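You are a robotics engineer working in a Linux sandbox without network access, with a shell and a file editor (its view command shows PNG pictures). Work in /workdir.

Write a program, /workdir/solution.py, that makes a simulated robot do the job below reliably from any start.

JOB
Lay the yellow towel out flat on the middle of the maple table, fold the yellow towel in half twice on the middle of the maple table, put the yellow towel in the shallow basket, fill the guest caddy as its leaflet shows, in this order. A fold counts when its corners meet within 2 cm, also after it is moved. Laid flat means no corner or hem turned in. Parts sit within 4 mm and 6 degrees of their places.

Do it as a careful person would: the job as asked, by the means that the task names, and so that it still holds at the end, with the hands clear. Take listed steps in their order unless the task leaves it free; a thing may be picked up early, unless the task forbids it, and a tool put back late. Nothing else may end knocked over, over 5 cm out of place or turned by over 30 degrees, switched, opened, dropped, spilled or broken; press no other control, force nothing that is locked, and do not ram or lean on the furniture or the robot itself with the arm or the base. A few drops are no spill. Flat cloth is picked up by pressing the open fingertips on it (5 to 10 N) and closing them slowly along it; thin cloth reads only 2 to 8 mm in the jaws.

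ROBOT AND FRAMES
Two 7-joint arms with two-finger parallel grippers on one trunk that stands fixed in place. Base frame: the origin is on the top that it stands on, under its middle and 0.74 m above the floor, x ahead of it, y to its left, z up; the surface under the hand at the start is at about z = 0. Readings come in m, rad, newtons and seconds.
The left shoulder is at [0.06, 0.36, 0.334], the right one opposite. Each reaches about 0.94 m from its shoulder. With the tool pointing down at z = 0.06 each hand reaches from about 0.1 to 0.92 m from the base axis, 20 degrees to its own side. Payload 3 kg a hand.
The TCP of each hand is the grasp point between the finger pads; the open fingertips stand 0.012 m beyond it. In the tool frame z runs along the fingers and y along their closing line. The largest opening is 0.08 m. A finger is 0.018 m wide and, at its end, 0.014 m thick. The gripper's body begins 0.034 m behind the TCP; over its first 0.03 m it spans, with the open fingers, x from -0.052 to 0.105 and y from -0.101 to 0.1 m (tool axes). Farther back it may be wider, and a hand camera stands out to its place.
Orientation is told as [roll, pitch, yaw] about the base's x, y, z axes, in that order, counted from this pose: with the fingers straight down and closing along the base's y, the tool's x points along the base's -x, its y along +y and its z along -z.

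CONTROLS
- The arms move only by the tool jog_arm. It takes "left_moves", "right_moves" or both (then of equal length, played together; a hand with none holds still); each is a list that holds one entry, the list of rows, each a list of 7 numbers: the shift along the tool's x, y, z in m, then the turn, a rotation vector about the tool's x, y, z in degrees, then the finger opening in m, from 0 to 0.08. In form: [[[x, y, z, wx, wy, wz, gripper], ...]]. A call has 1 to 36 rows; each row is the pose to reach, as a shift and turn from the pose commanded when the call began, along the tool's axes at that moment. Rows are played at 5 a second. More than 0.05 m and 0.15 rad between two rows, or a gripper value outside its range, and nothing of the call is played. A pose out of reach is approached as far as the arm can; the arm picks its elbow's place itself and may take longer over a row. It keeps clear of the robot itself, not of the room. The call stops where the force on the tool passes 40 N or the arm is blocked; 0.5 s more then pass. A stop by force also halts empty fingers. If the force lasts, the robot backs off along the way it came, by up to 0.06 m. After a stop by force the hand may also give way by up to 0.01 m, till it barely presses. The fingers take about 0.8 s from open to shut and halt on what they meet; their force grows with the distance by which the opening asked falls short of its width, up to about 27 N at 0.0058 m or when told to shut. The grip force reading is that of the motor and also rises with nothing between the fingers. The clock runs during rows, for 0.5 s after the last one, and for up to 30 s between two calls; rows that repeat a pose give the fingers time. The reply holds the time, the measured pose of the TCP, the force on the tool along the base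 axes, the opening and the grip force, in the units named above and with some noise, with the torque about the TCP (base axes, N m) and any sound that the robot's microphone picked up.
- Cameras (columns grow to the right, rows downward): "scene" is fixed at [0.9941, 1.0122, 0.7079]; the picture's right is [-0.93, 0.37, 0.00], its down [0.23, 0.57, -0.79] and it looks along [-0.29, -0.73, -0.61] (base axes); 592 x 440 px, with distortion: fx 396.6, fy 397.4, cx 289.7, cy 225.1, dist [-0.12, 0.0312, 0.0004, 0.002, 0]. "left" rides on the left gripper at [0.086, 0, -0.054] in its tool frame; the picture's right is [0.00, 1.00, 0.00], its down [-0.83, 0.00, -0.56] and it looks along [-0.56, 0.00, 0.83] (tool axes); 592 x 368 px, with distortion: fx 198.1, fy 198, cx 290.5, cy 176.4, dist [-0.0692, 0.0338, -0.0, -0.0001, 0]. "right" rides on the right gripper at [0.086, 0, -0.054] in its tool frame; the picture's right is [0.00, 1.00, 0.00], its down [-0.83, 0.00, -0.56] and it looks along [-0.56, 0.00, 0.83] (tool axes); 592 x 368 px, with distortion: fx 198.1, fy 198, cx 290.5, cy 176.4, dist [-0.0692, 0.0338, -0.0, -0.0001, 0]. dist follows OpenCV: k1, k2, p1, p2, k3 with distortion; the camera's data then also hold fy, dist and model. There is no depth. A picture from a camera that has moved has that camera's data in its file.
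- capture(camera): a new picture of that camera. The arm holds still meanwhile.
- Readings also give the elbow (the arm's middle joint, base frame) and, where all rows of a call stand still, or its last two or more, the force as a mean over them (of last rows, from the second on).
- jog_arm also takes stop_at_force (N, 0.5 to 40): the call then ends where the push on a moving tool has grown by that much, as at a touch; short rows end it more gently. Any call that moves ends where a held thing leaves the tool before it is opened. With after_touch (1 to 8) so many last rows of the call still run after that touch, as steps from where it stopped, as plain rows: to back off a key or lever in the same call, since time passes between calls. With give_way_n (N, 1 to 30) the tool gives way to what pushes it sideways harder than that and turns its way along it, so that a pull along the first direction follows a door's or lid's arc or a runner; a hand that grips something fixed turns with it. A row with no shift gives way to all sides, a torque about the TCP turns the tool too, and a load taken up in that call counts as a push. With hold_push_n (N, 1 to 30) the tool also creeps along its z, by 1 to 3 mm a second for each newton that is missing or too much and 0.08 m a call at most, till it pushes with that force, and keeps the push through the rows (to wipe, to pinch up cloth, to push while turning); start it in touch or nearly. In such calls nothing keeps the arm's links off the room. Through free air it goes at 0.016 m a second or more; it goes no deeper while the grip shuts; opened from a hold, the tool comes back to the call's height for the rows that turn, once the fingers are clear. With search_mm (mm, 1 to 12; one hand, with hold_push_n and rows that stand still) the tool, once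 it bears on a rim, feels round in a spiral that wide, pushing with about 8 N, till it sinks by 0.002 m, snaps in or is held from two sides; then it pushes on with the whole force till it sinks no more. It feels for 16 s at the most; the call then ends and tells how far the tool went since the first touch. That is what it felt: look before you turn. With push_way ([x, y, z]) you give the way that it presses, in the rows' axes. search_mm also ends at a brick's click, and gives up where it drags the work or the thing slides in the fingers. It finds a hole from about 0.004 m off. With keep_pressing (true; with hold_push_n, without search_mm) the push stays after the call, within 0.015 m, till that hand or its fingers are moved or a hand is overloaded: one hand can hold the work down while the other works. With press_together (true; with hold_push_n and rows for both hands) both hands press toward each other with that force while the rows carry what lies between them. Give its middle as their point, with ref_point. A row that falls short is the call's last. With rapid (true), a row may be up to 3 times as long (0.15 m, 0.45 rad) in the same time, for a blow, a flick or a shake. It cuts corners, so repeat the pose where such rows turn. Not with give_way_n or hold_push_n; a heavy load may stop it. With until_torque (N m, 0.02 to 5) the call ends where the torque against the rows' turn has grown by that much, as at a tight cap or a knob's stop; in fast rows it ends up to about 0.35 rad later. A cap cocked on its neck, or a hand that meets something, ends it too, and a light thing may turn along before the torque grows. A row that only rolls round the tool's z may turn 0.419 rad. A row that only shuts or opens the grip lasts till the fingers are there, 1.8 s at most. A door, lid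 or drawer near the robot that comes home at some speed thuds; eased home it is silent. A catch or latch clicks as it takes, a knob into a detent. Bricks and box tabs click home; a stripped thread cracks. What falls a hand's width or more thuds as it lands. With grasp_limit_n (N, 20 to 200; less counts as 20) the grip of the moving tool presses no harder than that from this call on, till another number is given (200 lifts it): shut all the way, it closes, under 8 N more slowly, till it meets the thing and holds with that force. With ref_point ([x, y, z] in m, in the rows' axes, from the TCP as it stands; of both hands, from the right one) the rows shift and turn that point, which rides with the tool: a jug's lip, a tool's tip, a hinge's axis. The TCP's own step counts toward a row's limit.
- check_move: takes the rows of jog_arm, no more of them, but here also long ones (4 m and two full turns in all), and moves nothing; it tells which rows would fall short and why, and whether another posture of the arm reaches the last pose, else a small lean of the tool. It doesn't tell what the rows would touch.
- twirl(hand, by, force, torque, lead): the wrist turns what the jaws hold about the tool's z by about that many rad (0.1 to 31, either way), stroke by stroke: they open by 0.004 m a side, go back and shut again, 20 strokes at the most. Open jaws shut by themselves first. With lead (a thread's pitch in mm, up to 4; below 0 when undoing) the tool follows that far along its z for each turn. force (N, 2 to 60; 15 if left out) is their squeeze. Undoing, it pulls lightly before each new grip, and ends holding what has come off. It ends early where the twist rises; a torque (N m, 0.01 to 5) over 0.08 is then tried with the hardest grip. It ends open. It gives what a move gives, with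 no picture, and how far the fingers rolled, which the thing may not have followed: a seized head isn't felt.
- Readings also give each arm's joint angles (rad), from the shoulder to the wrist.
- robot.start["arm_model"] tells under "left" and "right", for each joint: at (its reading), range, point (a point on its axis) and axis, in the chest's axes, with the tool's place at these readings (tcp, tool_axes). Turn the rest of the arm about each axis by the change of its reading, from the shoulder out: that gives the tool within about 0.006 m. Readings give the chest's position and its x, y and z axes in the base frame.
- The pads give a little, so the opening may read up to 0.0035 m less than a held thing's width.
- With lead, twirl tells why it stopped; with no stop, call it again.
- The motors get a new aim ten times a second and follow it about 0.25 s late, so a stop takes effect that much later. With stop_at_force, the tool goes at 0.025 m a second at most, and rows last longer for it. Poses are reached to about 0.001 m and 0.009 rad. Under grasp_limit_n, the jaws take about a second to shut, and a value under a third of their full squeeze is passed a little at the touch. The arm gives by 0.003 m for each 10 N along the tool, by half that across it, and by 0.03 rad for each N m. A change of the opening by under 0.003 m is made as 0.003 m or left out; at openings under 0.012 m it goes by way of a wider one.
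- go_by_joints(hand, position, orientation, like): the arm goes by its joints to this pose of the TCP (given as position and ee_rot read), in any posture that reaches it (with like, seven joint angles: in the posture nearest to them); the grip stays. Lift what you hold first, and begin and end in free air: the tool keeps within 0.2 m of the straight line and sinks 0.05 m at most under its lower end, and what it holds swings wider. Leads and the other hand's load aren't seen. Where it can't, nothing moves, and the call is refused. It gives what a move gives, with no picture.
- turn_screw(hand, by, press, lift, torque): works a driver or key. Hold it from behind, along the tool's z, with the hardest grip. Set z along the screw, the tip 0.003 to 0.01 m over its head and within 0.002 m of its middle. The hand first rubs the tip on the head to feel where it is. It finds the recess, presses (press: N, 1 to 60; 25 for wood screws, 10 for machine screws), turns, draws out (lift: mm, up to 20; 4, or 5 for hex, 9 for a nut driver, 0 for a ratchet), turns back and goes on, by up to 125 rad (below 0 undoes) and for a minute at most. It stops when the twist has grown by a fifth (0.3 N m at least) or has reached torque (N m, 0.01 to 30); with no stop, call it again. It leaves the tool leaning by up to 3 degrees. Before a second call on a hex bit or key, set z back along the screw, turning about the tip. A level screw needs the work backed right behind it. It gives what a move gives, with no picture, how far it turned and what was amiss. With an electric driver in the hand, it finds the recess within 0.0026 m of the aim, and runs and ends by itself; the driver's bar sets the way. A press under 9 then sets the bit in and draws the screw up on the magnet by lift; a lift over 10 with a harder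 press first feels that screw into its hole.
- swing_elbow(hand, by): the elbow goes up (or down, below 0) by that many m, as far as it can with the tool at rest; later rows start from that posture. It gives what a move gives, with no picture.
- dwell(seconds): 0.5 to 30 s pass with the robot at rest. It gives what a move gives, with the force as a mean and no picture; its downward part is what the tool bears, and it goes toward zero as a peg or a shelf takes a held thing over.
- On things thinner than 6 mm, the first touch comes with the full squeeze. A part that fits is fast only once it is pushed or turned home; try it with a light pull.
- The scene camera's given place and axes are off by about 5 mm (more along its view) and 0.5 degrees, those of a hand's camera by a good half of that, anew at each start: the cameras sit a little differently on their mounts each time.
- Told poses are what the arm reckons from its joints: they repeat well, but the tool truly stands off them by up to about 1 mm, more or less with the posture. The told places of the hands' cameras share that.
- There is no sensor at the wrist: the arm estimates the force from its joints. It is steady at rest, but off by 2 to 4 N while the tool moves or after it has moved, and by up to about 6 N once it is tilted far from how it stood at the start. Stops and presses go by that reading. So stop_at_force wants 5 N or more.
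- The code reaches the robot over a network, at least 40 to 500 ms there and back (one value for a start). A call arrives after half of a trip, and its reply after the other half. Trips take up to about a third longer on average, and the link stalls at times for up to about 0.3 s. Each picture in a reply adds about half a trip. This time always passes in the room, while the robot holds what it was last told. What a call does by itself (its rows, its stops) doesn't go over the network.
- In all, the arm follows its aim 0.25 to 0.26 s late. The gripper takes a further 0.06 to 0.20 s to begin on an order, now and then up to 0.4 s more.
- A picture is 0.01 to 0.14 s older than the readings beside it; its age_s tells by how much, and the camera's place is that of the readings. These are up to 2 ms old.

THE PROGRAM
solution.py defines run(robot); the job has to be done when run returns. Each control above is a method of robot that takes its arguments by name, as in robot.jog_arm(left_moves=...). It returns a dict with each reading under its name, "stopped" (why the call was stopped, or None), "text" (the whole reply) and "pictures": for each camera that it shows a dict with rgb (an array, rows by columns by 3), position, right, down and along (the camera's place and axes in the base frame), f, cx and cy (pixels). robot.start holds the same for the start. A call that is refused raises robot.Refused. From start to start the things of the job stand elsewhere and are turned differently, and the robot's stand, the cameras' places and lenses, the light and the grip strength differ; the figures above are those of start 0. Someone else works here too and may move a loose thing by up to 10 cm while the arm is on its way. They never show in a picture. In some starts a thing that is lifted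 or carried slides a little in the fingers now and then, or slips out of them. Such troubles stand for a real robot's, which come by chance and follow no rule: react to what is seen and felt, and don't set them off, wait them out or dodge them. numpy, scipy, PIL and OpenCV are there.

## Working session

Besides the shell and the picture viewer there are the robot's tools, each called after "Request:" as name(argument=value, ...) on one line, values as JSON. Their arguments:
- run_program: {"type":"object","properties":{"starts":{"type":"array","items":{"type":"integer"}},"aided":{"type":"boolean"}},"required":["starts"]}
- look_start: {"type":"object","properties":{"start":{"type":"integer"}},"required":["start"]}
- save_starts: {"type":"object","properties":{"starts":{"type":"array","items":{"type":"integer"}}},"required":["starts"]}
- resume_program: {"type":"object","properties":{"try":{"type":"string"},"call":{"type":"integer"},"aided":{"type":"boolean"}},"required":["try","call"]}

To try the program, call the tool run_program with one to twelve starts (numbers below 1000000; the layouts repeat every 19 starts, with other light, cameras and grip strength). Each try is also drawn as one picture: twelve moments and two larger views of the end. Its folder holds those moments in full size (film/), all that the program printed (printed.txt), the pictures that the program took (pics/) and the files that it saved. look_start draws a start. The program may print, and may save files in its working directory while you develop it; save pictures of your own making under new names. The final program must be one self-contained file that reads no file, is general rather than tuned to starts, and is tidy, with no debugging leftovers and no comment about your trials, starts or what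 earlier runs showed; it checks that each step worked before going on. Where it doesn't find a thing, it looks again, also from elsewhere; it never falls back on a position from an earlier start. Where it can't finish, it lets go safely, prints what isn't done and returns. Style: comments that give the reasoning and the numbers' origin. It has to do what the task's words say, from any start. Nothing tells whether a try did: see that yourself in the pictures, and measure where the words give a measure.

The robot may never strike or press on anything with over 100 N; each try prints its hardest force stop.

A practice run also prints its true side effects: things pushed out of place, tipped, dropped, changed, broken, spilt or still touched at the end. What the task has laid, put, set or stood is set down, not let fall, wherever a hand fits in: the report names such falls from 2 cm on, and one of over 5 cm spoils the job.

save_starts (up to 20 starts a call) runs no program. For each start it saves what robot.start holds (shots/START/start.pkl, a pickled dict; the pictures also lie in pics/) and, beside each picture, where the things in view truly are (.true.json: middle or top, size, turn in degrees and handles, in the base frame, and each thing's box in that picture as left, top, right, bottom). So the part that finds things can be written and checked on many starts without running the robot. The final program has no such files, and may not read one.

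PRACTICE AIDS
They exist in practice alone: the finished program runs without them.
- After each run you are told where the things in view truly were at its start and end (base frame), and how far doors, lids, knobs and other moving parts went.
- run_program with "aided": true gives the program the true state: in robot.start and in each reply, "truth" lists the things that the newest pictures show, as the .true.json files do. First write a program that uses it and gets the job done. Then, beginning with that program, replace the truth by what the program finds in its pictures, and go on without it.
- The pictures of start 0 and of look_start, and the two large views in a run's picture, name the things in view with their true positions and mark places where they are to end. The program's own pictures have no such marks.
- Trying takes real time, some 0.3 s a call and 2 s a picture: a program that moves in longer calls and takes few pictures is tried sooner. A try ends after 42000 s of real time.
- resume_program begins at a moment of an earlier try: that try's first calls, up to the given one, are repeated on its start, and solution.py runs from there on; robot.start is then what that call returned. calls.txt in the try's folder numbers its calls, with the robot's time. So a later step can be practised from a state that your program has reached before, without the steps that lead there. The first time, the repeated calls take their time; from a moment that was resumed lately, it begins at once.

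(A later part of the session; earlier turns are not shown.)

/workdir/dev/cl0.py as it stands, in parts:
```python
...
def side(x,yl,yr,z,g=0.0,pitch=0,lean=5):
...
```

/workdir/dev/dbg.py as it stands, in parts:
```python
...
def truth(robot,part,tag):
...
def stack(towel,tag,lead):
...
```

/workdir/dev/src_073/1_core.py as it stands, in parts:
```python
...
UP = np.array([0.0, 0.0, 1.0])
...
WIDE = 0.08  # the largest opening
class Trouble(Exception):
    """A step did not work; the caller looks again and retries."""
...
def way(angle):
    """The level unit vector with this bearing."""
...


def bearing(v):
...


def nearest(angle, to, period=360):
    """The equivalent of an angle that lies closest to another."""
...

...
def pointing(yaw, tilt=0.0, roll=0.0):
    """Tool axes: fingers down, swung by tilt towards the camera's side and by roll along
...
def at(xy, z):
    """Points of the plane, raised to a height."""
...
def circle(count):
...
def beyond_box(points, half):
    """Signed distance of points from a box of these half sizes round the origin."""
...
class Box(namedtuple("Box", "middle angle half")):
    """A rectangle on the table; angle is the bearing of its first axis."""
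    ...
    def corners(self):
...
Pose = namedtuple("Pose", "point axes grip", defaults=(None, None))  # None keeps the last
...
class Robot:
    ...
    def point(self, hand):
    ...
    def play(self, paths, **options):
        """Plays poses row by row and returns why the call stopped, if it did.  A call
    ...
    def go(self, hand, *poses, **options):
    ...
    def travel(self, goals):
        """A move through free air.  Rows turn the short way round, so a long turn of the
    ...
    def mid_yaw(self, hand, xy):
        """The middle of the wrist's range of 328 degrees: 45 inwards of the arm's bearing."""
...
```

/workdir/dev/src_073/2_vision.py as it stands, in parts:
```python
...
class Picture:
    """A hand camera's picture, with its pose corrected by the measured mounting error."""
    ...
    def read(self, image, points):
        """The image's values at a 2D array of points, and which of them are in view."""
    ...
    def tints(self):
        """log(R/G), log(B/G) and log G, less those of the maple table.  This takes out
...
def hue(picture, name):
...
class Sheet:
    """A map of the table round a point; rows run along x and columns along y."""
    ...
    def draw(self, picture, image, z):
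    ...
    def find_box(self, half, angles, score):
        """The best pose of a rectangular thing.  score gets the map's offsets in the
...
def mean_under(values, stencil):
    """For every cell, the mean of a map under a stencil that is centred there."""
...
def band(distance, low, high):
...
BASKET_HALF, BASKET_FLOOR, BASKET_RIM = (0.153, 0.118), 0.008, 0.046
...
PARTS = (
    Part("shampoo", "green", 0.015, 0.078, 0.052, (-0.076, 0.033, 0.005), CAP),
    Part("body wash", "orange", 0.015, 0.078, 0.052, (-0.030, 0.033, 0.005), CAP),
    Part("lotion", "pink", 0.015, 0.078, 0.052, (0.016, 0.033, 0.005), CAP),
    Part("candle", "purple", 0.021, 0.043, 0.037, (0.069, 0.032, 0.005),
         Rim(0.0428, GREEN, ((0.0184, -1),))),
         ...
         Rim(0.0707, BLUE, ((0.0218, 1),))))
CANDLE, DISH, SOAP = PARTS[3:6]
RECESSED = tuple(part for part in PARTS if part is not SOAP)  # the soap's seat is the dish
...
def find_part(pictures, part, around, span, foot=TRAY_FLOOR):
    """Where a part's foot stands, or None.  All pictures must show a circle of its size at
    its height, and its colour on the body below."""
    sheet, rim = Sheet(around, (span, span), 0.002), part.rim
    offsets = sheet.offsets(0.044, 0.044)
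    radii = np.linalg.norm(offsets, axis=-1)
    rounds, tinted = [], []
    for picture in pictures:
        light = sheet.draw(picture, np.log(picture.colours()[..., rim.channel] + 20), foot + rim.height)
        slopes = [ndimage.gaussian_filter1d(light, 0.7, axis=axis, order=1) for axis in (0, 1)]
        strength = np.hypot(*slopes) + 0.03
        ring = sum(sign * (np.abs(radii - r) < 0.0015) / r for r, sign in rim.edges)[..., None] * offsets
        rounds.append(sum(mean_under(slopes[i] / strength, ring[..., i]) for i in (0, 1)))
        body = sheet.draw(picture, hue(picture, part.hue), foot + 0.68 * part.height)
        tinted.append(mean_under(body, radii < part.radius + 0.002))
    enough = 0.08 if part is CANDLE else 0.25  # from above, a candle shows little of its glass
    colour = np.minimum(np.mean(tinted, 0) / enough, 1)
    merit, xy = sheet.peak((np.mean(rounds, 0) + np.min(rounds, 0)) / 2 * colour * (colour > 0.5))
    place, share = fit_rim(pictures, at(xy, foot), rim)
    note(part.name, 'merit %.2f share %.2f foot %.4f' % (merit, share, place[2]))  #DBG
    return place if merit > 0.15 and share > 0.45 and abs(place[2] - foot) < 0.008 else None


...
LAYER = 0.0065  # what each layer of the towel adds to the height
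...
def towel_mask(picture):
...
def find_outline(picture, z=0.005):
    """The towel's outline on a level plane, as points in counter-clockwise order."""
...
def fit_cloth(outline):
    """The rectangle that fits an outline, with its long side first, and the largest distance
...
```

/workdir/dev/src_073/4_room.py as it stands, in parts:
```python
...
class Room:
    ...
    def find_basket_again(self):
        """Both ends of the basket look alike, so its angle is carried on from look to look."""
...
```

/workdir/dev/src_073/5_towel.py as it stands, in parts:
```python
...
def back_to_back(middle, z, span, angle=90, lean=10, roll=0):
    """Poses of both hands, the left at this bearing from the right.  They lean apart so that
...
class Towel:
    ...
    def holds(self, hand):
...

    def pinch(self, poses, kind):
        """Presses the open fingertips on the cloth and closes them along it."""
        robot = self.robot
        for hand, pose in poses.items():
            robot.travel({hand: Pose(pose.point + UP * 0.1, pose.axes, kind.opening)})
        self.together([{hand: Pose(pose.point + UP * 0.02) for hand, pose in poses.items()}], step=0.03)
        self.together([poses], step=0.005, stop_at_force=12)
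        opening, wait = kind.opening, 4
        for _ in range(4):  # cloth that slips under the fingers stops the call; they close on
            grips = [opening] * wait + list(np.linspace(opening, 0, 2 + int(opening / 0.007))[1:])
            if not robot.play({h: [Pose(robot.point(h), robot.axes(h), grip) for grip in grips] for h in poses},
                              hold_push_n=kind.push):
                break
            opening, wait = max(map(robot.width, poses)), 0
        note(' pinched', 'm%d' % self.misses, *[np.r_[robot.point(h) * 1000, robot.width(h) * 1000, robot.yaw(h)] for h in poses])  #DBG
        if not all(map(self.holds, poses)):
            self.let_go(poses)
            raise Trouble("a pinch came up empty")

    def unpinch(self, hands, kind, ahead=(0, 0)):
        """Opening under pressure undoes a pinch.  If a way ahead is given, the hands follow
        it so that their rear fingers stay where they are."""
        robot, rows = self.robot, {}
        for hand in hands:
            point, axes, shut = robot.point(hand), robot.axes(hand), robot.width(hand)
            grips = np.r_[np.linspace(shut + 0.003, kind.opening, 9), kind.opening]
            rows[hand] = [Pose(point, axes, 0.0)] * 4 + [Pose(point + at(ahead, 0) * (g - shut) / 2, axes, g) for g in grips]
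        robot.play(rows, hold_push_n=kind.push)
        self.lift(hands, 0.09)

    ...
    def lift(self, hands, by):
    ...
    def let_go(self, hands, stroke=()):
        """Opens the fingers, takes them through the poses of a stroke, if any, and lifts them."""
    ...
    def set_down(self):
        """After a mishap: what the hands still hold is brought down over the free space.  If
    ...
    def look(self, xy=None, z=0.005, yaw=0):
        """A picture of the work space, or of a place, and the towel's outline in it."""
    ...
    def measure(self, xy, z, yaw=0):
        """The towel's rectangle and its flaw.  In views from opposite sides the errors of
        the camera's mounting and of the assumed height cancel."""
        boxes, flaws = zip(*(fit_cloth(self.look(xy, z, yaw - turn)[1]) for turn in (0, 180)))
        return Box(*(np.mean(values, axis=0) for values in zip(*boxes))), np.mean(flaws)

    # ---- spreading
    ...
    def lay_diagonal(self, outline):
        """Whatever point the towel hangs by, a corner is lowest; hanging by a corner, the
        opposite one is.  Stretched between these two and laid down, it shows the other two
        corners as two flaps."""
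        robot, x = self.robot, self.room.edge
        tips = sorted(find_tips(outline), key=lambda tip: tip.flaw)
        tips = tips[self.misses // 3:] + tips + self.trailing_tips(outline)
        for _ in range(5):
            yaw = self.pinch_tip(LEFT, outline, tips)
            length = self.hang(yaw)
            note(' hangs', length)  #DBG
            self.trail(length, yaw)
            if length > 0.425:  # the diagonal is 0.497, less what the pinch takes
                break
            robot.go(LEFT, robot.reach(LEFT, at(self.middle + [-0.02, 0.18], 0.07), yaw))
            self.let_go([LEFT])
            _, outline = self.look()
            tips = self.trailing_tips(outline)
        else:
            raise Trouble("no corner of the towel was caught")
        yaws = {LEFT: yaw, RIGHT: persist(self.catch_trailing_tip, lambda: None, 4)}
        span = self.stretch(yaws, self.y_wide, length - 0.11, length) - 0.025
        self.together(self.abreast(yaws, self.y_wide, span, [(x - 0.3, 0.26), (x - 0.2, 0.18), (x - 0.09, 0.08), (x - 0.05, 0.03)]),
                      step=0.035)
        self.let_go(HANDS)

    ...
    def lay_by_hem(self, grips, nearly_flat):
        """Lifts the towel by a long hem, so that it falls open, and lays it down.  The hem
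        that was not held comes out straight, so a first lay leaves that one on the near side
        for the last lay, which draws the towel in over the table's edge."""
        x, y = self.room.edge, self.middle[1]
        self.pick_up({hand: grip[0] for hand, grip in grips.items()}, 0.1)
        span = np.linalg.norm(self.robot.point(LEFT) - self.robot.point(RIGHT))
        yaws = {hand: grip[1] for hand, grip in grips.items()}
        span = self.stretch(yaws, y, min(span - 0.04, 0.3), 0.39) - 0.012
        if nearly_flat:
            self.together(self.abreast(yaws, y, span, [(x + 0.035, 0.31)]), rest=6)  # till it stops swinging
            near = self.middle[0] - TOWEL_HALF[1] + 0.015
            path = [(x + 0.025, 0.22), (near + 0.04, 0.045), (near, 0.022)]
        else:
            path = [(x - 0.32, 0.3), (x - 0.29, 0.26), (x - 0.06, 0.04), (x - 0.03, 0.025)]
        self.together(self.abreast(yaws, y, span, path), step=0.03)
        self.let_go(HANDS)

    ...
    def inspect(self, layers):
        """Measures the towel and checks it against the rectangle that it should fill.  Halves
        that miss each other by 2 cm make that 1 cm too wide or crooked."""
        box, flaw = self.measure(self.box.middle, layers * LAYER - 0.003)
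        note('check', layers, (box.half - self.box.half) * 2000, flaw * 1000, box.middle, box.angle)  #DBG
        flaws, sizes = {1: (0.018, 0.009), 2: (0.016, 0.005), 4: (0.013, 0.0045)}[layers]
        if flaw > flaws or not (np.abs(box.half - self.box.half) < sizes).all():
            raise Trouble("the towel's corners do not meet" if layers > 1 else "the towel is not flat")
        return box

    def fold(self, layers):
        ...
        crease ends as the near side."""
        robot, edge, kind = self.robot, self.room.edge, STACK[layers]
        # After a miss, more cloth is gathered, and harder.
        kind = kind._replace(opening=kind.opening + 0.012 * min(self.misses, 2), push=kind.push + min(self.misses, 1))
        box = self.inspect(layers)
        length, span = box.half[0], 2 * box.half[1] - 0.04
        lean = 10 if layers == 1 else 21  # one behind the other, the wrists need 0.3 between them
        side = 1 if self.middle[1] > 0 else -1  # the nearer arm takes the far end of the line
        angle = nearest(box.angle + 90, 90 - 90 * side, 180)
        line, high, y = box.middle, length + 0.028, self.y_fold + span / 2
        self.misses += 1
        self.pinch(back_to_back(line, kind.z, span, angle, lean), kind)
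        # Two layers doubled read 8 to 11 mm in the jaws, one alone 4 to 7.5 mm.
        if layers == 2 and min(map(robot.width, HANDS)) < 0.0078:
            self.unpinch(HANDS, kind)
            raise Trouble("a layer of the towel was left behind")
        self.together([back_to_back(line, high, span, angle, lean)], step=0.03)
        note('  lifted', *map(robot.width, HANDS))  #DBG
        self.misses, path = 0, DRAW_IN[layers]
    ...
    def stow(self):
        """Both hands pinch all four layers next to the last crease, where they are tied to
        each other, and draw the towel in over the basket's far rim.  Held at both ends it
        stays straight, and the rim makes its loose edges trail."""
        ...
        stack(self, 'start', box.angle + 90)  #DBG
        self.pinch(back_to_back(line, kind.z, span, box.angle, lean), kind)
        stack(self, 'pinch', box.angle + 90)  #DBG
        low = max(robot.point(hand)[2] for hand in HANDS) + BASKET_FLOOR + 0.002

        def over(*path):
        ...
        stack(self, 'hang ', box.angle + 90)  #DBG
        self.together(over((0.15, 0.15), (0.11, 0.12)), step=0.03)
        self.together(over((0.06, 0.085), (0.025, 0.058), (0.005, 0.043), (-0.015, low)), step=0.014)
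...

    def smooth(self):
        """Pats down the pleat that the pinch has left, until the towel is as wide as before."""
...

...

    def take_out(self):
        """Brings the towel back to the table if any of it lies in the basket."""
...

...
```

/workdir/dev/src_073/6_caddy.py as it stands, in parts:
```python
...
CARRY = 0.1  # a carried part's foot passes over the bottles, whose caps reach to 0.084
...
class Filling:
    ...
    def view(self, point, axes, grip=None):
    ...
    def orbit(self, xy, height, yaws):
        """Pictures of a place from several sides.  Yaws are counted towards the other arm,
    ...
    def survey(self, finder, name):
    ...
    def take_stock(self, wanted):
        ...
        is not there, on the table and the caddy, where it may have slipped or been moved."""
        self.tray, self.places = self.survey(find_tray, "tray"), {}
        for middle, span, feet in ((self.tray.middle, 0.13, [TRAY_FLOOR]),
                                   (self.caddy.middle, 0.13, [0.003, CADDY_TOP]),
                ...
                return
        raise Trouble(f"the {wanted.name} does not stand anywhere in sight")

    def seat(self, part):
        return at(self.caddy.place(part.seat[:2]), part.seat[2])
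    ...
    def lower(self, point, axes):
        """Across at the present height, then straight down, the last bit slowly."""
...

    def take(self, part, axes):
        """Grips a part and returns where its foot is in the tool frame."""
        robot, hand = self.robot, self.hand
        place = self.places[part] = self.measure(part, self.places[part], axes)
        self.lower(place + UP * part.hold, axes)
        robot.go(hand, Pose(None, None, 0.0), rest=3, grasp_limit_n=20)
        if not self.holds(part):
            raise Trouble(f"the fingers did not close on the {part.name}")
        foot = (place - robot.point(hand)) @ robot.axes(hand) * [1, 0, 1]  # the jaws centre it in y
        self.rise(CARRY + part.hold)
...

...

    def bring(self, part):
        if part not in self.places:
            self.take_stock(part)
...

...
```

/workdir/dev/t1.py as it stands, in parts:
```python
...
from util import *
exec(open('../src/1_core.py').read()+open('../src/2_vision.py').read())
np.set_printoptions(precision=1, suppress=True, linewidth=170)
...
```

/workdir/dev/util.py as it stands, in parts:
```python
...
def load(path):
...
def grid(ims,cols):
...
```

```bash
cd /workdir; tail -42 runs/073_start1009/log.txt | cut -c1-150; ls runs/073_start1009/pics/*.png | tail -42 | xargs -n1 basename | tr '\n' ' '; echo; ls runs/071_start806/pics/*.png | tail -32 | xargs -n1 basename | tr '\n' ' '; python3 - <<'E'
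import json
t=json.load(open('/workdir/shots/0/pics/000_scene.true.json')) if __import__('os').path.exists('/workdir/shots/0/pics/000_scene.true.json') else None
if t:
    t=t['things'] if isinstance(t,dict) else t
    for x in t:
        if any(k in x['name'] for k in('shampoo','cup','candle','dish','soap')): print({k:v for k,v in x.items() if k!='box'})
E
```

```text
body wash merit 0.95 share 0.99 foot 0.0051
lotion merit 0.88 share 0.93 foot 0.0050
candle merit 0.93 share 1.00 foot 0.0048
dish merit 0.40 share 0.61 foot 0.0059
soap merit 0.93 share 0.97 foot 0.0051
cup merit 0.80 share 0.78 foot 0.0039
shampoo merit 0.15 share 0.47 foot 0.0006
shampoo grip 0 0 0 [8.0,8.0]
  measured 0.5104 [3.5,-2.2,-6.1]
Trouble: the fingers did not close on the shampoo. 
  T trouble t=727 [22.4,56.1,-31.4] [0.65, 0.052, 0.015] [-0.001, 0.031] 90
tray merit 0.81
shampoo merit 0.00 share 0.00 foot 0.0040
body wash merit 0.95 share 1.00 foot 0.0050
lotion merit 0.87 share 0.92 foot 0.0049
candle merit 0.94 share 1.00 foot 0.0046
dish merit 0.44 share 0.64 foot 0.0052
soap merit 0.93 share 0.97 foot 0.0051
cup merit 0.88 share 0.90 foot 0.0035
shampoo merit 0.13 share 0.39 foot 0.0010
shampoo merit 0.28 share 0.47 foot 0.0166
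shampoo grip 0 0 0 [8.0,8.0]
  measured 0.3646 [-2.7,0.3,2.7]
Trouble: the shampoo does not stand where it should. 
  T trouble t=747 [-20.9,68.1,-109.7] [0.65, 0.052, 0.015] [-0.001, 0.031] 90
tray merit 0.81
shampoo merit 0.00 share 0.00 foot 0.0040
body wash merit 0.95 share 0.94 foot 0.0048
lotion merit 0.86 share 0.91 foot 0.0047
candle merit 0.94 share 1.00 foot 0.0045
dish merit 0.42 share 0.62 foot 0.0054
soap merit 0.93 share 0.98 foot 0.0048
cup merit 0.79 share 0.88 foot 0.0038
shampoo merit 0.11 share 0.38 foot -0.0001
shampoo merit 0.26 share 0.41 foot 0.0137
shampoo merit 0.12 share 0.40 foot -0.0003
shampoo merit 0.00 share 0.00 foot 0.0000
Trouble: the shampoo does not stand anywhere in sight. 
  T trouble t=776 [157.1,253.8,-174.1] [0.65, 0.052, 0.015] [-0.001, 0.031] 90
basket merit 1.47 [0.477,0.617] 14
basket now (array([0.477, 0.617]), np.float64(14.0)) (array([0.49 , 0.621]), np.float64(17.0)) 788.4
END t=788/1502  [[382,632,11],[383,654,11],[379,653,16],[375,639,27]] 0.27 GAP4 22
380_right.png 382_right.png 385_right.png 387_right.png 389_right.png 390_right.png 394_right.png 397_right.png 400_right.png 402_right.png 405_right.png 407_right.png 409_right.png 410_right.png 413_right.png 415_right.png 418_right.png 420_right.png 423_right.png 425_right.png 427_right.png 431_right.png 435_right.png 437_right.png 440_right.png 442_right.png 445_right.png 447_right.png 449_right.png 450_right.png 454_right.png 456_right.png 459_right.png 461_right.png 464_right.png 467_right.png 470_right.png 472_right.png 475_right.png 476_right.png 484_left.png 485_scene.png 
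407_right.png 409_right.png 412_right.png 414_right.png 417_right.png 419_right.png 421_right.png 422_right.png 426_right.png 428_right.png 431_right.png 433_right.png 435_right.png 436_right.png 442_right.png 444_right.png 447_right.png 449_right.png 452_right.png 454_right.png 456_right.png 457_right.png 461_right.png 463_right.png 466_right.png 468_right.png 472_right.png 474_right.png 476_right.png 477_right.png 485_left.png 486_scene.png {'name': 'mini shampoo', 'centre': [0.406, -0.099, 0.043], 'size': [0.03, 0.03, 0.078], 'yaw': 91.0, 'tilt': 0, 'foot_top_z': [0.004, 0.082]}
{'name': 'votive candle', 'centre': [0.407, -0.202, 0.025], 'size': [0.042, 0.042, 0.042], 'yaw': 91.0, 'tilt': 0, 'foot_top_z': [0.004, 0.046]}
{'name': 'round guest dish', 'centre': [0.476, -0.112, 0.015], 'size': [0.056, 0.056, 0.022], 'yaw': 91.0, 'tilt': 0, 'foot_top_z': [0.004, 0.026]}
{'name': 'guest cup', 'centre': [0.478, -0.242, 0.039], 'size': [0.05, 0.05, 0.07], 'yaw': 91.0, 'tilt': 0, 'foot_top_z': [0.004, 0.074]}
{'name': 'round guest soap', 'centre': [0.479, -0.179, 0.015], 'size': [0.041, 0.041, 0.022], 'yaw': 91.0, 'tilt': 0, 'foot_top_z': [0.004, 0.026]}
```

```bash
cd /workdir; python3 - <<'E'
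import cv2,numpy as np,glob
def L(d,n): return cv2.imread(glob.glob('/workdir/runs/%s/pics/%03d_*.png'%(d,n))[0])[:240]
ims=[L('073_start1009',n) for n in (456,464,467,470)]+[L('071_start806',n) for n in (461,468,472,474)]
cv2.imwrite('/workdir/v/a.png',np.vstack([np.hstack(ims[i:i+2]) for i in range(0,8,2)]))
E
```

```text
(no output)
```

View /workdir/v/a.png

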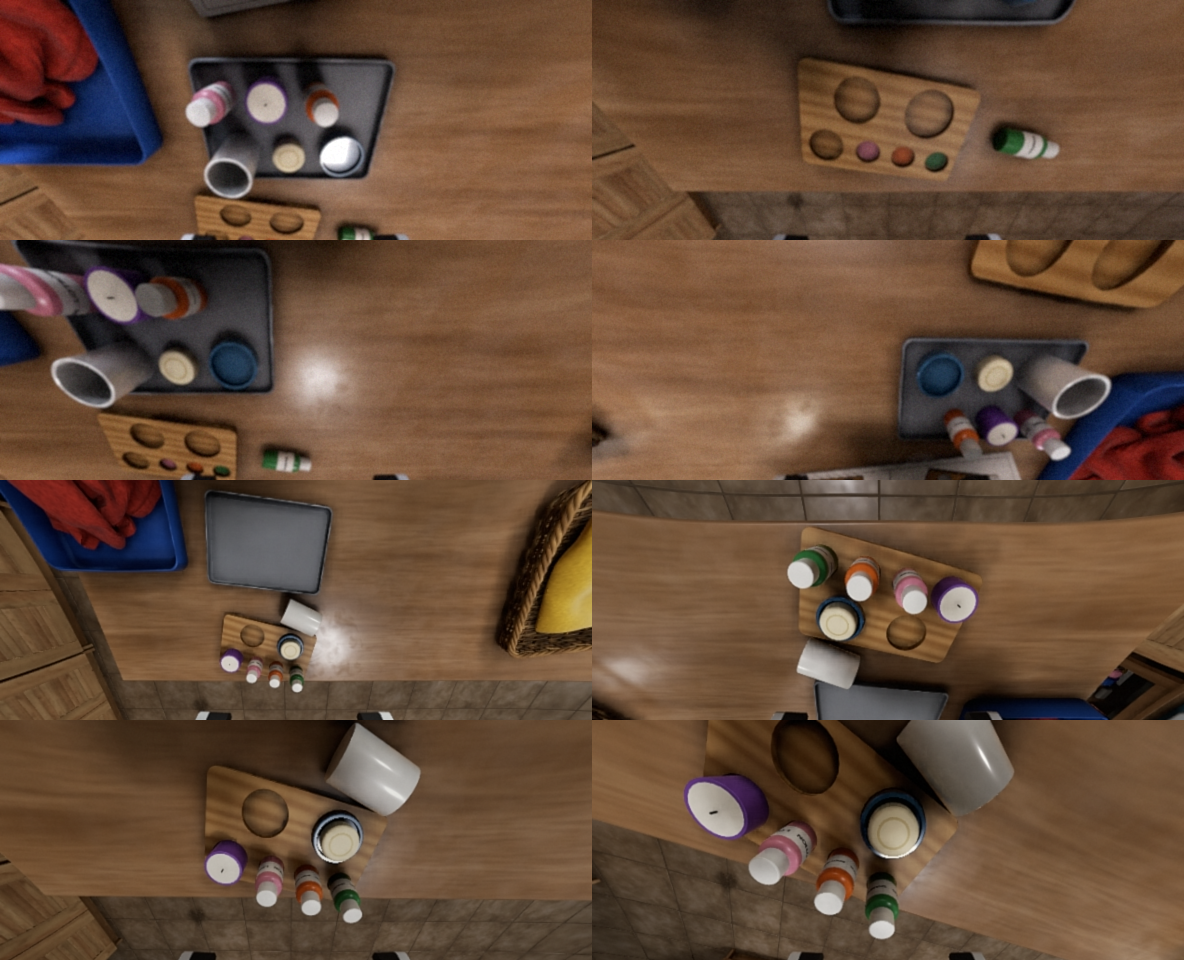

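```bash
cd /workdir; python3 dev/t29.py 072 2>/dev/null; python3 dev/t24.py 072 2>/dev/null | grep " 4 "; python3 - <<'E'
import glob,re,numpy as np,collections
D=collections.defaultdict(list)
for f in sorted(glob.glob('/workdir/runs/0[5-7]*/log.txt')):
    for l in open(f):
        m=re.match(r'([a-z ]+) merit ([\d.]+) share ([\d.]+) foot (-?[\d.]+)',l)
        if m and float(m[2])>.15 and float(m[3])>.45: D[m[1]].append((float(m[2]),float(m[3]),f[14:26]))
for k,v in D.items(): print(k,len(v),sorted(v)[:7])
E
```

```text
903 shift 0 pinch-lower 1 inset [14 15] w [8.8 8.4] -> 19
904 shift -3 pinch-lower -4 inset [15 19] w [7.3 8.4] -> [4,1]
905 shift 2 pinch-lower 0 inset [19 20] w [8.9 8.5] -> 17
907 shift 1 pinch-lower 2 inset [15 16] w [8.9 8.6] -> 19
908 shift -0 pinch-lower -1 inset [14 17] w [10.2  8.9] -> 20
909 shift 2 pinch-lower 2 inset [15 17] w [7.  8.5] -> [6,5]
909 shift 1 pinch-lower 1 inset [12 17] w [9.2 8.8] -> 17
910 shift -2 pinch-lower -0 inset [13 19] w [8.6 8.1] -> 19
911 shift 0 pinch-lower 1 inset [10 16] w [8.6 9.2] -> 27
903   4   out -17   0   0   2  along   4   0   0   3  gap 19 [-2  2] f8
904   4   out  51  47 -47 -46  along -73 -74  74  82  gap 183 [13 57] f62
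905   4   out -15   1  -1 -11  along   5   0   0   9  gap 17 [-1  4] f9
907   4   out -18  -1   1   1  along   4   0   0   4  gap 19 [0 1] f8
908   4   out -16  -2   2  -2  along   6   0   0   8  gap 20 [2 4] f9
909   4   out  51  45 -45 -40  along -69 -74  74  73  gap 173 [ 7 58] f66
909   4   out -13  -2   2 -10  along   5  -1   1  14  gap 17 [0 5] f12
910   4   out -11  -7   7   8  along   3   0   0   2  gap 19 [-2  2] f7
911   4   out -24   0   0   1  along  11   1  -1   5  gap 27 [-2  3] f8
table 7 mean out -16  -2   2  -2 along   5   0   0   7 sd out   4   2   2   6 along   2   1   1   4
basket 2 mean out -15  -3   3  -3 along   7  -1   1   3 sd out   5   4   4  11 along   2   1   1   9
a,s,b,d   8   0   4   0 T  17  16  17  15  15  15  24 B  21  18
shampoo 50 [(0.27, 0.46, '073_start100'), (0.27, 0.5, '073_start100'), (0.28, 0.47, '073_start100'), (0.86, 0.97, '058_start414'), (0.87, 0.98, '071_start801'), (0.88, 0.98, '058_start414'), (0.88, 1.0, '071_start806')]
body wash 59 [(0.9, 0.97, '058_start404'), (0.91, 0.97, '071_start810'), (0.91, 0.98, '071_start810'), (0.92, 0.95, '058_start404'), (0.92, 0.97, '059_start505'), (0.92, 0.98, '058_start399'), (0.92, 0.99, '071_start810')]
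lotion 63 [(0.84, 0.92, '073_start101'), (0.84, 0.98, '058_start404'), (0.85, 0.88, '073_start100'), (0.85, 0.92, '058_start405'), (0.85, 0.92, '058_start415'), (0.85, 0.93, '071_start800'), (0.85, 0.95, '058_start404')]
candle 66 [(0.92, 1.0, '058_start404'), (0.92, 1.0, '071_start805'), (0.92, 1.0, '071_start810'), (0.92, 1.0, '071_start810'), (0.93, 1.0, '058_start402'), (0.93, 1.0, '058_start404'), (0.93, 1.0, '058_start404')]
dish 69 [(0.4, 0.61, '073_start100'), (0.4, 0.61, '073_start100'), (0.4, 0.65, '058_start415'), (0.4, 0.7, '058_start408'), (0.41, 0.61, '058_start406'), (0.41, 0.62, '058_start404'), (0.41, 0.64, '071_start810')]
soap 77 [(0.91, 0.93, '071_start805'), (0.91, 0.97, '059_start505'), (0.91, 0.99, '058_start404'), (0.92, 0.94, '058_start399'), (0.92, 0.94, '059_start505'), (0.92, 0.95, '058_start402'), (0.92, 0.98, '058_start404')]
cup 85 [(0.32, 0.49, '071_start806'), (0.32, 0.49, '071_start806'), (0.33, 0.5, '071_start806'), (0.34, 0.55, '071_start806'), (0.35, 0.49, '071_start806'), (0.51, 0.98, '058_start414'), (0.57, 0.98, '058_start414')]
```

```bash
cd /workdir; cat > dev/t35.py <<'E'
exec(open('/workdir/dev/mock.py').read())
def note(*a): pass
tiles=[]
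for d,ns,c,z in (('073_start1009',(464,461,467),(.65,.052),.015),('071_start806',(472,468,461),(.575,-.123),.024)):
  for n in ns:
    P=Picture(load(glob.glob('/workdir/runs/%s/pics/%03d_*.png'%(d,n))[0]),np.zeros(6)); H=.07; res=H/140
    U,V=np.meshgrid(np.arange(-H,H,res),np.arange(-H,H,res)); pts=at(np.array(c)+np.stack([V,U],-1),z)
    im=P.read(P.rgb[...,::-1].copy(),pts)[0].copy()
    t=P.read(P.tints(),pts)[0]
    w=P.read(hue(P,'white'),pts)[0]; g=P.read(hue(P,'green'),pts)[0]
    m=np.uint8(np.dstack([w*255,g*255,np.clip((t[...,2]+.5)*200,0,255)]))
    tiles+= [im[:280,:280],m[:280,:280]]; print(d,n,P.eye.round(3),t[140,140].round(2))
cv2.imwrite('/workdir/v/a.png',grid(tiles,4))
E
python3 dev/t35.py
```

```text
073_start1009 464 [ 0.545 -0.132  0.244] [-0.37  0.26  0.68]
073_start1009 461 [ 0.717 -0.132  0.243] [-0.29  0.31  0.83]
073_start1009 467 [0.405 0.059 0.245] [-0.25  0.31  0.39]
071_start806 472 [ 0.566 -0.196  0.244] [-0.27  0.34  0.72]
071_start806 468 [ 0.739 -0.196  0.243] [-0.26  0.34  0.61]
071_start806 461 [ 0.48  -0.142  0.42 ] [-0.28  0.34  0.81]
```

View /workdir/v/a.png

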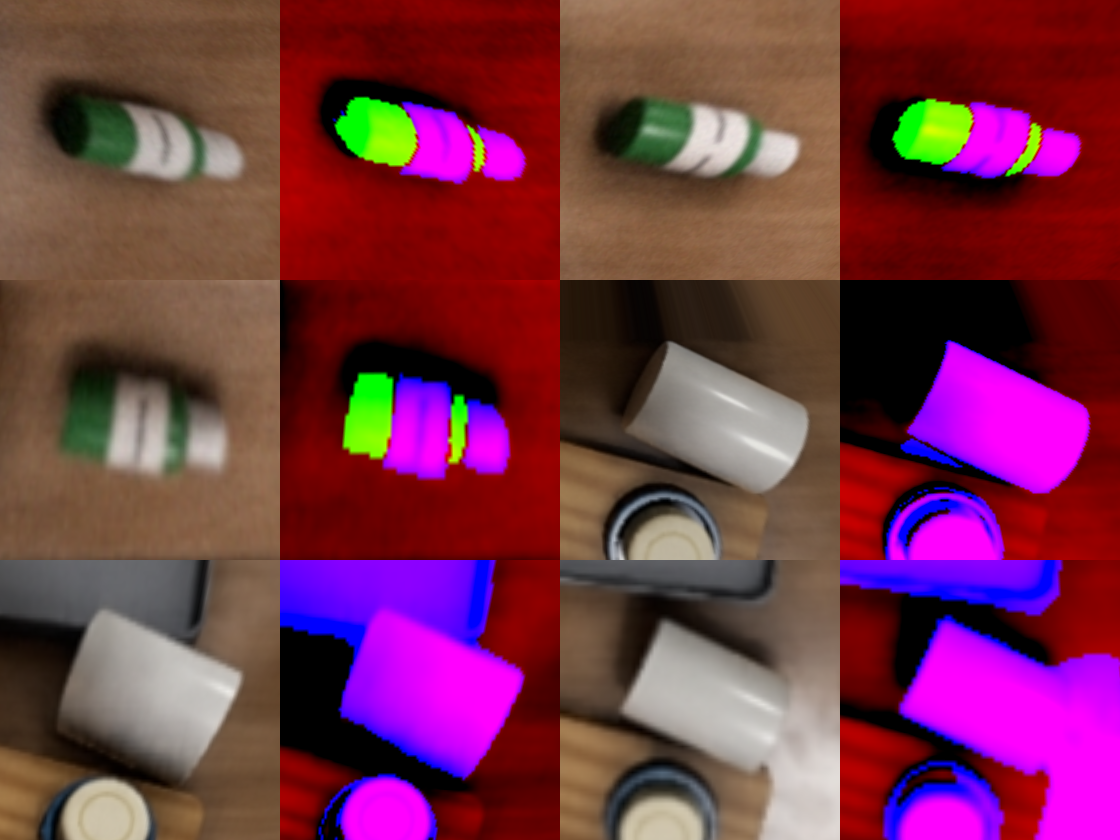

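```bash
cd /workdir; python3 - <<'E'
def sub(f,a,b,n=1):
    s=open(f).read(); assert s.count(a)==n,(f,a,s.count(a)); open(f,'w').write(s.replace(a,b))
T='src/5_towel.py'; V='src/2_vision.py'; C='src/6_caddy.py'
# ---- one-sided pinch
sub(T,'''    def pinch(self, poses, kind):
        """Presses the open fingertips on the cloth and closes them along it."""
''','''    def pinch(self, poses, kind, ahead=(0, 0)):
        """Presses the open fingertips on the cloth and closes them along it.  If a way ahead
        is given, the hands draw back so that their rear fingers stay where they are."""
''')
sub(T,'''            if not robot.play({h: [Pose(robot.point(h), robot.axes(h), grip) for grip in grips] for h in poses},
                              hold_push_n=kind.push):
''','''            backs = [at(ahead, 0) * min(opening - grip, max(opening - 0.02, 0)) / 2 for grip in grips]
            if not robot.play({h: [Pose(robot.point(h) - back, robot.axes(h), grip) for back, grip in zip(backs, grips)]
                               for h in poses}, hold_push_n=kind.push):
''')
sub(T,'''        """Opening under pressure undoes a pinch.  If a way ahead is given, the hands follow
        it so that their rear fingers stay where they are."""''','''        """Opening under pressure, with the same way ahead, undoes a pinch."""''')
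sub(T,'''        self.pinch(back_to_back(line, kind.z, span, box.angle, lean), kind)
        stack(self, 'pinch\'''','''        # A finger that moved on the loose side would drag the top layer in.
        self.pinch(back_to_back(line, kind.z, span, box.angle, lean), kind, way(box.angle + 90))
        stack(self, 'pinch\'''')
sub(T,"over((0.15, 0.15), (0.11, 0.12))","over((0.16, 0.15), (0.12, 0.12))")
# ---- lays end farther from the edge
sub(T,"[(x - 0.3, 0.26), (x - 0.2, 0.18), (x - 0.09, 0.08), (x - 0.05, 0.03)]","[(x - 0.32, 0.26), (x - 0.22, 0.18), (x - 0.11, 0.08), (x - 0.075, 0.03)]")
sub(T,'''            path = [(x - 0.32, 0.3), (x - 0.29, 0.26), (x - 0.06, 0.04), (x - 0.03, 0.025)]
''','''            # A whole hem spans 0.31.  With less, a flap may fall ahead and must not pass the edge.
            end = x - (0.06 if span > 0.295 else 0.1)
            path = [(x - 0.33, 0.3), (x - 0.31, 0.26), (end - 0.03, 0.04), (end, 0.025)]
''')
# ---- fold offsets
sub(T,'''        angle = nearest(box.angle + 90, 90 - 90 * side, 180)
        line, high, y = box.middle, length + 0.028, self.y_fold + span / 2
''','''        # The bend at the fingers draws the lowest layer in by about its thickness.  So the half
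        # that ends below gets 3 mm more, and the first fold is set 5 mm askew towards the side
        # that the second will take to the bottom.
        angle = nearest(box.angle + 90, 90 - 90 * side, 180) - (0.7 * side if layers == 1 else 0)
        line, high, y = box.middle + 0.003 * way(angle - 90), length + 0.028, self.y_fold + span / 2
''')
# ---- ledge
sub(T,'''        """The towel's rectangle and its flaw.  In views from opposite sides the errors of
        the camera's mounting and of the assumed height cancel."""
        boxes, flaws = zip(*(fit_cloth(self.look(xy, z, yaw - turn)[1]) for turn in (0, 180)))
        return Box(*(np.mean(values, axis=0) for values in zip(*boxes))), np.mean(flaws)
''','''        """The towel's rectangle, its flaw and the pictures.  In views from opposite sides the
        errors of the camera's mounting and of the assumed height cancel."""
        pictures, outlines = zip(*(self.look(xy, z, yaw - turn) for turn in (0, 180)))
        boxes, flaws = zip(*map(fit_cloth, outlines))
        return Box(*(np.mean(values, axis=0) for values in zip(*boxes))), np.mean(flaws), pictures
''')
sub(T,'''        box, flaw = self.measure(self.box.middle, layers * LAYER - 0.003)
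        note('check', layers, (box.half - self.box.half) * 2000, flaw * 1000, box.middle, box.angle)  #DBG
        flaws, sizes = {1: (0.018, 0.009), 2: (0.016, 0.005), 4: (0.013, 0.0045)}[layers]
        if flaw > flaws or not (np.abs(box.half - self.box.half) < sizes).all():
''','''        z = layers * LAYER - 0.003
        box, flaw, pictures = self.measure(self.box.middle, z)
        note('check', layers, (box.half - self.box.half) * 2000, flaw * 1000, box.middle, box.angle, 'ledge', layers > 1 and ledge(pictures, box, 0, z) * 1000)  #DBG
        flaws, sizes = {1: (0.018, 0.009), 2: (0.017, 0.005), 4: (0.015, 0.0045)}[layers]
        if (flaw > flaws or not (np.abs(box.half - self.box.half) < sizes).all()
                or layers == 4 and ledge(pictures, box, 0, z) > 0.0185):
''')
s=open(T).read(); i=s.index('    def smooth(self):'); j=s.index('    def take_out(self):')
s=s[:i]+'''    def pat(self, box, aim):
        """Presses down the pleat that the pinch has left beside the crease."""
        robot, spot = self.robot, box.middle + (box.half[1] - 0.045) * way(aim)
        robot.travel({LEFT: Pose(at(spot, 0.1), pointing(nearest(aim, robot.mid_yaw(LEFT, spot), 180)), WIDE)})
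        robot.go(LEFT, Pose(at(spot, 0.06)))
        robot.go(LEFT, Pose(at(spot, 0.036)), step=0.005, stop_at_force=8)
        self.lift([LEFT], 0.08)
        stack(self, 'pat  ', aim)  #DBG

    def check_stowed(self):
        """The towel must have its old length, and no layer may stick out.  What is left of the
        pleat may take 35 mm of its width; that does not move the corners."""
        basket, z = self.room.find_basket_again(), BASKET_FLOOR + 4 * LAYER - 0.003
        self.ends = self.ends0 + self.room.basket.angle  #DBG
        for pats in range(3):
            box, flaw, pictures = self.measure(basket.middle, z, 25)
            aim = nearest(box.angle + 90, basket.angle + self.crease, 180)
            longer, wider = 2 * (box.half - self.box.half)
            note('smooth', (box.half - self.box.half) * 2000, flaw * 1000, (box.middle - basket.middle) * 1000, 'ledge', ledge(pictures, box, aim + 180, z) * 1000)  #DBG
            if wider > -0.008 or pats == 2:
                break
            self.pat(box, aim)
        if abs(longer) > 0.014 or not -0.035 < wider < 0.014 or ledge(pictures, box, aim + 180, z) > 0.0185:
            raise Trouble("the towel's corners no longer meet")
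        if basket.gap(box.corners()).max() > -0.008:
            raise Trouble("the towel does not lie within the basket")

'''+s[j:]
open(T,'w').write(s)
open(V,'a').write('''

def ledge(pictures, box, outward, z):
    """How far lower layers stick out from under the top one, next to the ends of the folded
    towel's side that faces this way.  The top one's edge is a sharp step into shade."""
    outward, widths = nearest(box.angle + 90, outward, 180), [0.0]
    for picture, end in product(pictures, (-1, 1)):
        s, t = end * (box.half[0] - np.linspace(0.02, 0.04, 10)), box.half[1] + np.arange(-0.09, 0.05, 0.001)
        points = at(box.middle + s[:, None, None] * way(outward + 90) + t[:, None] * way(outward), z)
        rims = picture.read(np.float32(towel_mask(picture)), points)[0].sum(axis=1).round().astype(int)
        light = picture.read(picture.tints(), points)[0][..., 2]
        inwards = np.take_along_axis(light, np.clip(rims[:, None] - np.arange(60), 0, len(t) - 1), 1).mean(axis=0)
        rise = ndimage.gaussian_filter1d(inwards, 1.2, order=1)
        rise -= ndimage.median_filter(rise, 15)
        steps = np.flatnonzero((rise == ndimage.maximum_filter1d(rise, 5)) & (rise > 0.0105))  # folds stay below this
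        widths += list(steps * 0.001 - 0.002)  # the outline's blur adds 2 mm
    return max(widths)
''')
# ---- fallen parts
sub(V,"    return place if merit > 0.15 and share > 0.45 and abs(place[2] - foot) < 0.008 else None\n",
'''    sure = share > (0.45 if part is DISH else 0.65)  # of the dish's two edges, one is faint
    return place if sure and merit > 0.15 and abs(place[2] - foot) < 0.008 else None


def find_fallen(pictures, part, around, span):
    """The merit and the box of a bottle or the cup lying on its side.  A bottle's box points
    from its coloured foot to its white cap; from above, the cup's ends look alike."""
    sheet, half = Sheet(around, (span, span), 0.002), (part.height / 2, part.radius)

    def seen(name):  # the tray has the hue of white, but is darker than the table
        return np.min([sheet.draw(p, hue(p, name) * (p.tints()[..., 2] > (0 if name == "white" else -9)), part.radius)
                       for p in pictures], axis=0)
    own, white = seen(part.hue), seen("white")

    def score(local):
        gap, low = beyond_box(local, half), local[..., 0] < 0.022 - half[0]
        return (mean_under(own, (gap < 0) & low) * mean_under(white, (gap < 0) & ~low)
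                - mean_under(np.maximum(own, white), band(gap, 0.002, 0.012)))
    return sheet.find_box(half, range(0, 360, 9), score)


def end_contrast(picture, part, lying, end):
    """How unevenly one end of a lying part is lit: a mouth more so than a base."""
    disc = np.linspace(0.2, 0.75, 5)[:, None, None] * part.radius * circle(16)
    points = at(lying.place([end * lying.half[0], 0]) + disc[..., :1] * way(lying.angle + 90), 0)
    return picture.read(picture.tints(), points + (disc[..., 1:] + part.radius) * UP)[0][..., 2].std()
''')
sub(V,"CANDLE, DISH, SOAP = PARTS[3:6]","CANDLE, DISH, SOAP, CUP = PARTS[3:]")
sub(C,'''        self.tray, self.places = self.survey(find_tray, "tray"), {}
''','''        self.tray, self.places, fallen = self.survey(find_tray, "tray"), {}, []
''')
sub(C,'''                return
        raise Trouble(f"the {wanted.name} does not stand anywhere in sight")
''','''                return
            fallen.append(find_fallen(pictures, wanted, middle, 0.2))
        merit, lying = max(fallen, key=lambda found: found[0])
        note('fallen', *['%.2f' % f[0] for f in fallen], lying[:2])  #DBG
        if merit < 0.25 or wanted.height < 0.06:
            raise Trouble(f"the {wanted.name} does not stand anywhere in sight")
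        self.stand_up(wanted, self.lay_clear(wanted, lying.middle))
''')
sub(C,'''    def take(self, part, axes):
        """Grips a part and returns where its foot is in the tool frame."""
        robot, hand = self.robot, self.hand
        place = self.places[part] = self.measure(part, self.places[part], axes)
        self.lower(place + UP * part.hold, axes)
        robot.go(hand, Pose(None, None, 0.0), rest=3, grasp_limit_n=20)
        if not self.holds(part):
            raise Trouble(f"the fingers did not close on the {part.name}")
''','''    def close_on(self, part):
        self.robot.go(self.hand, Pose(None, None, 0.0), rest=3, grasp_limit_n=20)
        if not self.holds(part):
            raise Trouble(f"the fingers did not close on the {part.name}")

    def take(self, part, axes):
        """Grips a part and returns where its foot is in the tool frame."""
        robot, hand = self.robot, self.hand
        place = self.places[part] = self.measure(part, self.places[part], axes)
        self.lower(place + UP * part.hold, axes)
        self.close_on(part)
''')
sub(C,'''    def bring(self, part):
''','''    def sight_fallen(self, part, xy):
        merit, lying = find_fallen(self.orbit(xy, 0.17, [0, 180]), part, xy, 0.11)
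        note('  lying', merit, lying[:2])  #DBG
        truth(self.robot, part, 'lying')  #DBG
        if merit < 0.25:
            raise Trouble(f"the {part.name} does not lie where it should")
        return lying

    def take_fallen(self, part, xy, axes):
        """Grips a lying part 3 mm over its axis, which keeps the fingertips off the table."""
        self.robot.travel({self.hand: Pose(at(xy, 0.15), axes, 2 * part.radius + 0.018)})
        self.set_down(at(xy, part.radius + 0.006), axes)
        self.close_on(part)
        self.rise()

    def lay_clear(self, part, xy):
        """Takes a fallen part to the free table beside the tray, and lays it across the arm's
        way, so that the hand can lean to both its ends.  Returns that spot."""
        robot, hand, lying = self.robot, self.hand, self.sight_fallen(part, xy)
        shoulder, y = robot.arm[hand].shoulder[:2], self.tray.middle[1] + 0.23
        spot = np.array([min(shoulder[0] + np.sqrt(0.71 ** 2 - (y - shoulder[1]) ** 2), 0.54), y])
        yaw = nearest(lying.angle, robot.mid_yaw(hand, lying.middle), 180)
        foot = at(lying.middle, part.radius + 0.003 - part.hold)  # of a standing part gripped as high
        room, _, yaw, tilt = max((self.room(part, foot, pointing(yaw + turn, tilt)), -abs(turn) - abs(tilt), yaw + turn, tilt)
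                                 for turn, tilt in product((0, 180, -180), (0, 15, -15, 30, 45))
                                 if abs(yaw + turn - robot.mid_yaw(hand, lying.middle)) < 145)
        note('  lay clear', room, yaw, tilt, spot)  #DBG
        if room < -0.002:
            raise Trouble(f"there is no room for the hand round the {part.name}")
        self.take_fallen(part, lying.middle, pointing(yaw, tilt))
        axes = pointing(nearest(bearing(spot - shoulder) + 90, robot.mid_yaw(hand, spot), 180), tilt)
        robot.travel({hand: Pose(at(spot, CARRY + 0.025), axes)})
        self.set_down(at(spot, part.radius + 0.004), axes)
        self.let_go(part)
        return spot

    def stand_up(self, part, spot):
        """The hand takes the part leaning 50 degrees over its top; swung to 40 degrees on the
        other side, which just keeps the camera off the table, it holds the part upright."""
        robot, lying = self.robot, self.sight_fallen(part, spot)
        yaws = [nearest(lying.angle + turn, robot.mid_yaw(self.hand, spot)) for turn in (0, 180)]
        if part is CUP:  # looking from foot to top, the camera sees the base
            yaws.sort(key=lambda yaw: end_contrast(self.view(at(lying.middle - 0.06 * way(yaw), 0.12), pointing(yaw)),
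                                                   part, lying._replace(angle=yaw), -1))
            note('  cup yaws', yaws)  #DBG
        xy = lying.middle + (part.hold - part.height / 2) * way(yaws[0])
        self.take_fallen(part, xy, pointing(yaws[0], 50))
        robot.go(self.hand, Pose(None, pointing(yaws[0], -40)))
        self.set_down(at(xy, part.hold - 0.001), pointing(yaws[0], -40))
        self.let_go(part)
        self.rise(0.16)
        truth(self.robot, part, 'stood')  #DBG
        place = find_part(self.orbit(xy, 0.19, [0, 180]), part, xy, 0.06, 0.0)
        if place is None:
            raise Trouble(f"the {part.name} did not come to stand")
        self.places[part] = place

    def bring(self, part):
''')
E
cat > dev/t36.py <<'E'
exec(open('/workdir/dev/mock.py').read())
def note(*a): pass
items=pickle.load(open('/workdir/dev/stowed.pkl','rb'))
for k,(name,a,b,C,l) in enumerate(items):
    Ps=[Picture(load(f),np.zeros(6)) for f in (a,b)]; z=.031
    boxes,fl=zip(*(fit_cloth(find_outline(P,z)) for P in Ps)); box=Box(*(np.mean(v,axis=0) for v in zip(*boxes)))
    c=C[:,:2].mean(0)-box.middle; outward=box.angle+90*np.sign(c@way(box.angle+90)); out=C[:,:2]@way(outward)*1000
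    print(name,'gap %2.0f'%(1000*np.linalg.norm(C[:,None,:2]-C[:,:2],axis=-1).max()),'true %2.0f'%(out.max()-out[C[:,2].argmax()]),'meas %.0f'%(1000*ledge(Ps,box,outward,z)),end=' | ')
print()
def PP(d,n): return Picture(load(glob.glob('/workdir/runs/%s/pics/%03d_*.png'%(d,n))[0]),np.zeros(6))
for d,prs,part in (('073_start1009',((456,459),(461,464),(467,470),(472,475)),PARTS[0]),('071_start806',((463,466),(468,472)),CUP)):
    for pr in prs:
        Ps=[PP(d,n) for n in pr]; mid=(Ps[0].eye+Ps[1].eye)[:2]/2
        for p in (part,PARTS[1],CUP):
            t=time.time(); m,b=find_fallen(Ps,p,mid,.2); print(d,pr,p.name,round(m,2),b.middle.round(3),b.angle,round(time.time()-t,2))
E
python3 dev/t36.py
```

```text
t800 gap 37 true 20 meas 24 | t801 gap 21 true 18 meas 17 | t802 gap 21 true 17 meas 15 | t803 gap 36 true 20 meas 18 | t805 gap 39 true 29 meas 24 | t806 gap 36 true 19 meas 17 | t807 gap 21 true  6 meas 3 | t808 gap 37 true 27 meas 26 | t809 gap 15 true 15 meas 16 | t810 gap 23 true 17 meas 16 | t811 gap 35 true 25 meas 24 | t903 gap 16 true  0 meas 2 | t907 gap  9 true  3 meas 3 | t908 gap 60 true 51 meas 45 | t909 gap 19 true 16 meas 17 | t911 gap 29 true  0 meas 3 | t911 gap 29 true  0 meas 3 | 1001 gap 18 true  4 meas 2 | 1002 gap 18 true 14 meas 15 | 1003 gap 17 true  2 meas 3 | 1005 gap 14 true 14 meas 17 | 1006 gap 17 true 14 meas 15 | 1007 gap 11 true 11 meas 13 | 1008 gap 61 true 12 meas 2 | 1009 gap 22 true 12 meas 15 | 1011 gap 27 true 16 meas 15 | 1012 gap 19 true 16 meas 16 | 1013 gap 19 true 16 meas 18 | 1018 gap 26 true 12 meas 12 | 
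073_start1009 (456, 459) shampoo 0.0 [0.52  0.121] 161.0 0.35
073_start1009 (456, 459) body wash 0.01 [ 0.416 -0.075] 245.0 0.32
073_start1009 (456, 459) cup 0.16 [ 0.48  -0.063] 135.0 0.32
073_start1009 (461, 464) shampoo 0.31 [0.651 0.054] 79.0 0.37
073_start1009 (461, 464) body wash 0.0 [ 0.683 -0.024] 0.0 0.35
073_start1009 (461, 464) cup 0.05 [0.659 0.064] 45.0 0.33
073_start1009 (467, 470) shampoo 0.0 [0.474 0.071] 81.0 0.32
073_start1009 (467, 470) body wash 0.0 [ 0.394 -0.103] 284.0 0.32
073_start1009 (467, 470) cup 0.15 [ 0.494 -0.063] 45.0 0.32
073_start1009 (472, 475) shampoo 0.0 [ 0.469 -0.272] 81.0 0.33
073_start1009 (472, 475) body wash 0.0 [ 0.399 -0.08 ] 225.0 0.33
073_start1009 (472, 475) cup 0.2 [ 0.477 -0.084] 225.0 0.32
071_start806 (463, 466) cup 0.52 [ 0.471 -0.123] 352.0 0.33
071_start806 (463, 466) body wash 0.0 [ 0.443 -0.011] 54.0 0.33
071_start806 (463, 466) cup 0.52 [ 0.471 -0.123] 352.0 0.33
071_start806 (468, 472) cup 0.97 [ 0.575 -0.116] 65.0 0.34
071_start806 (468, 472) body wash 0.02 [ 0.721 -0.17 ] 12.0 0.32
071_start806 (468, 472) cup 0.97 [ 0.575 -0.116] 65.0 0.33
```

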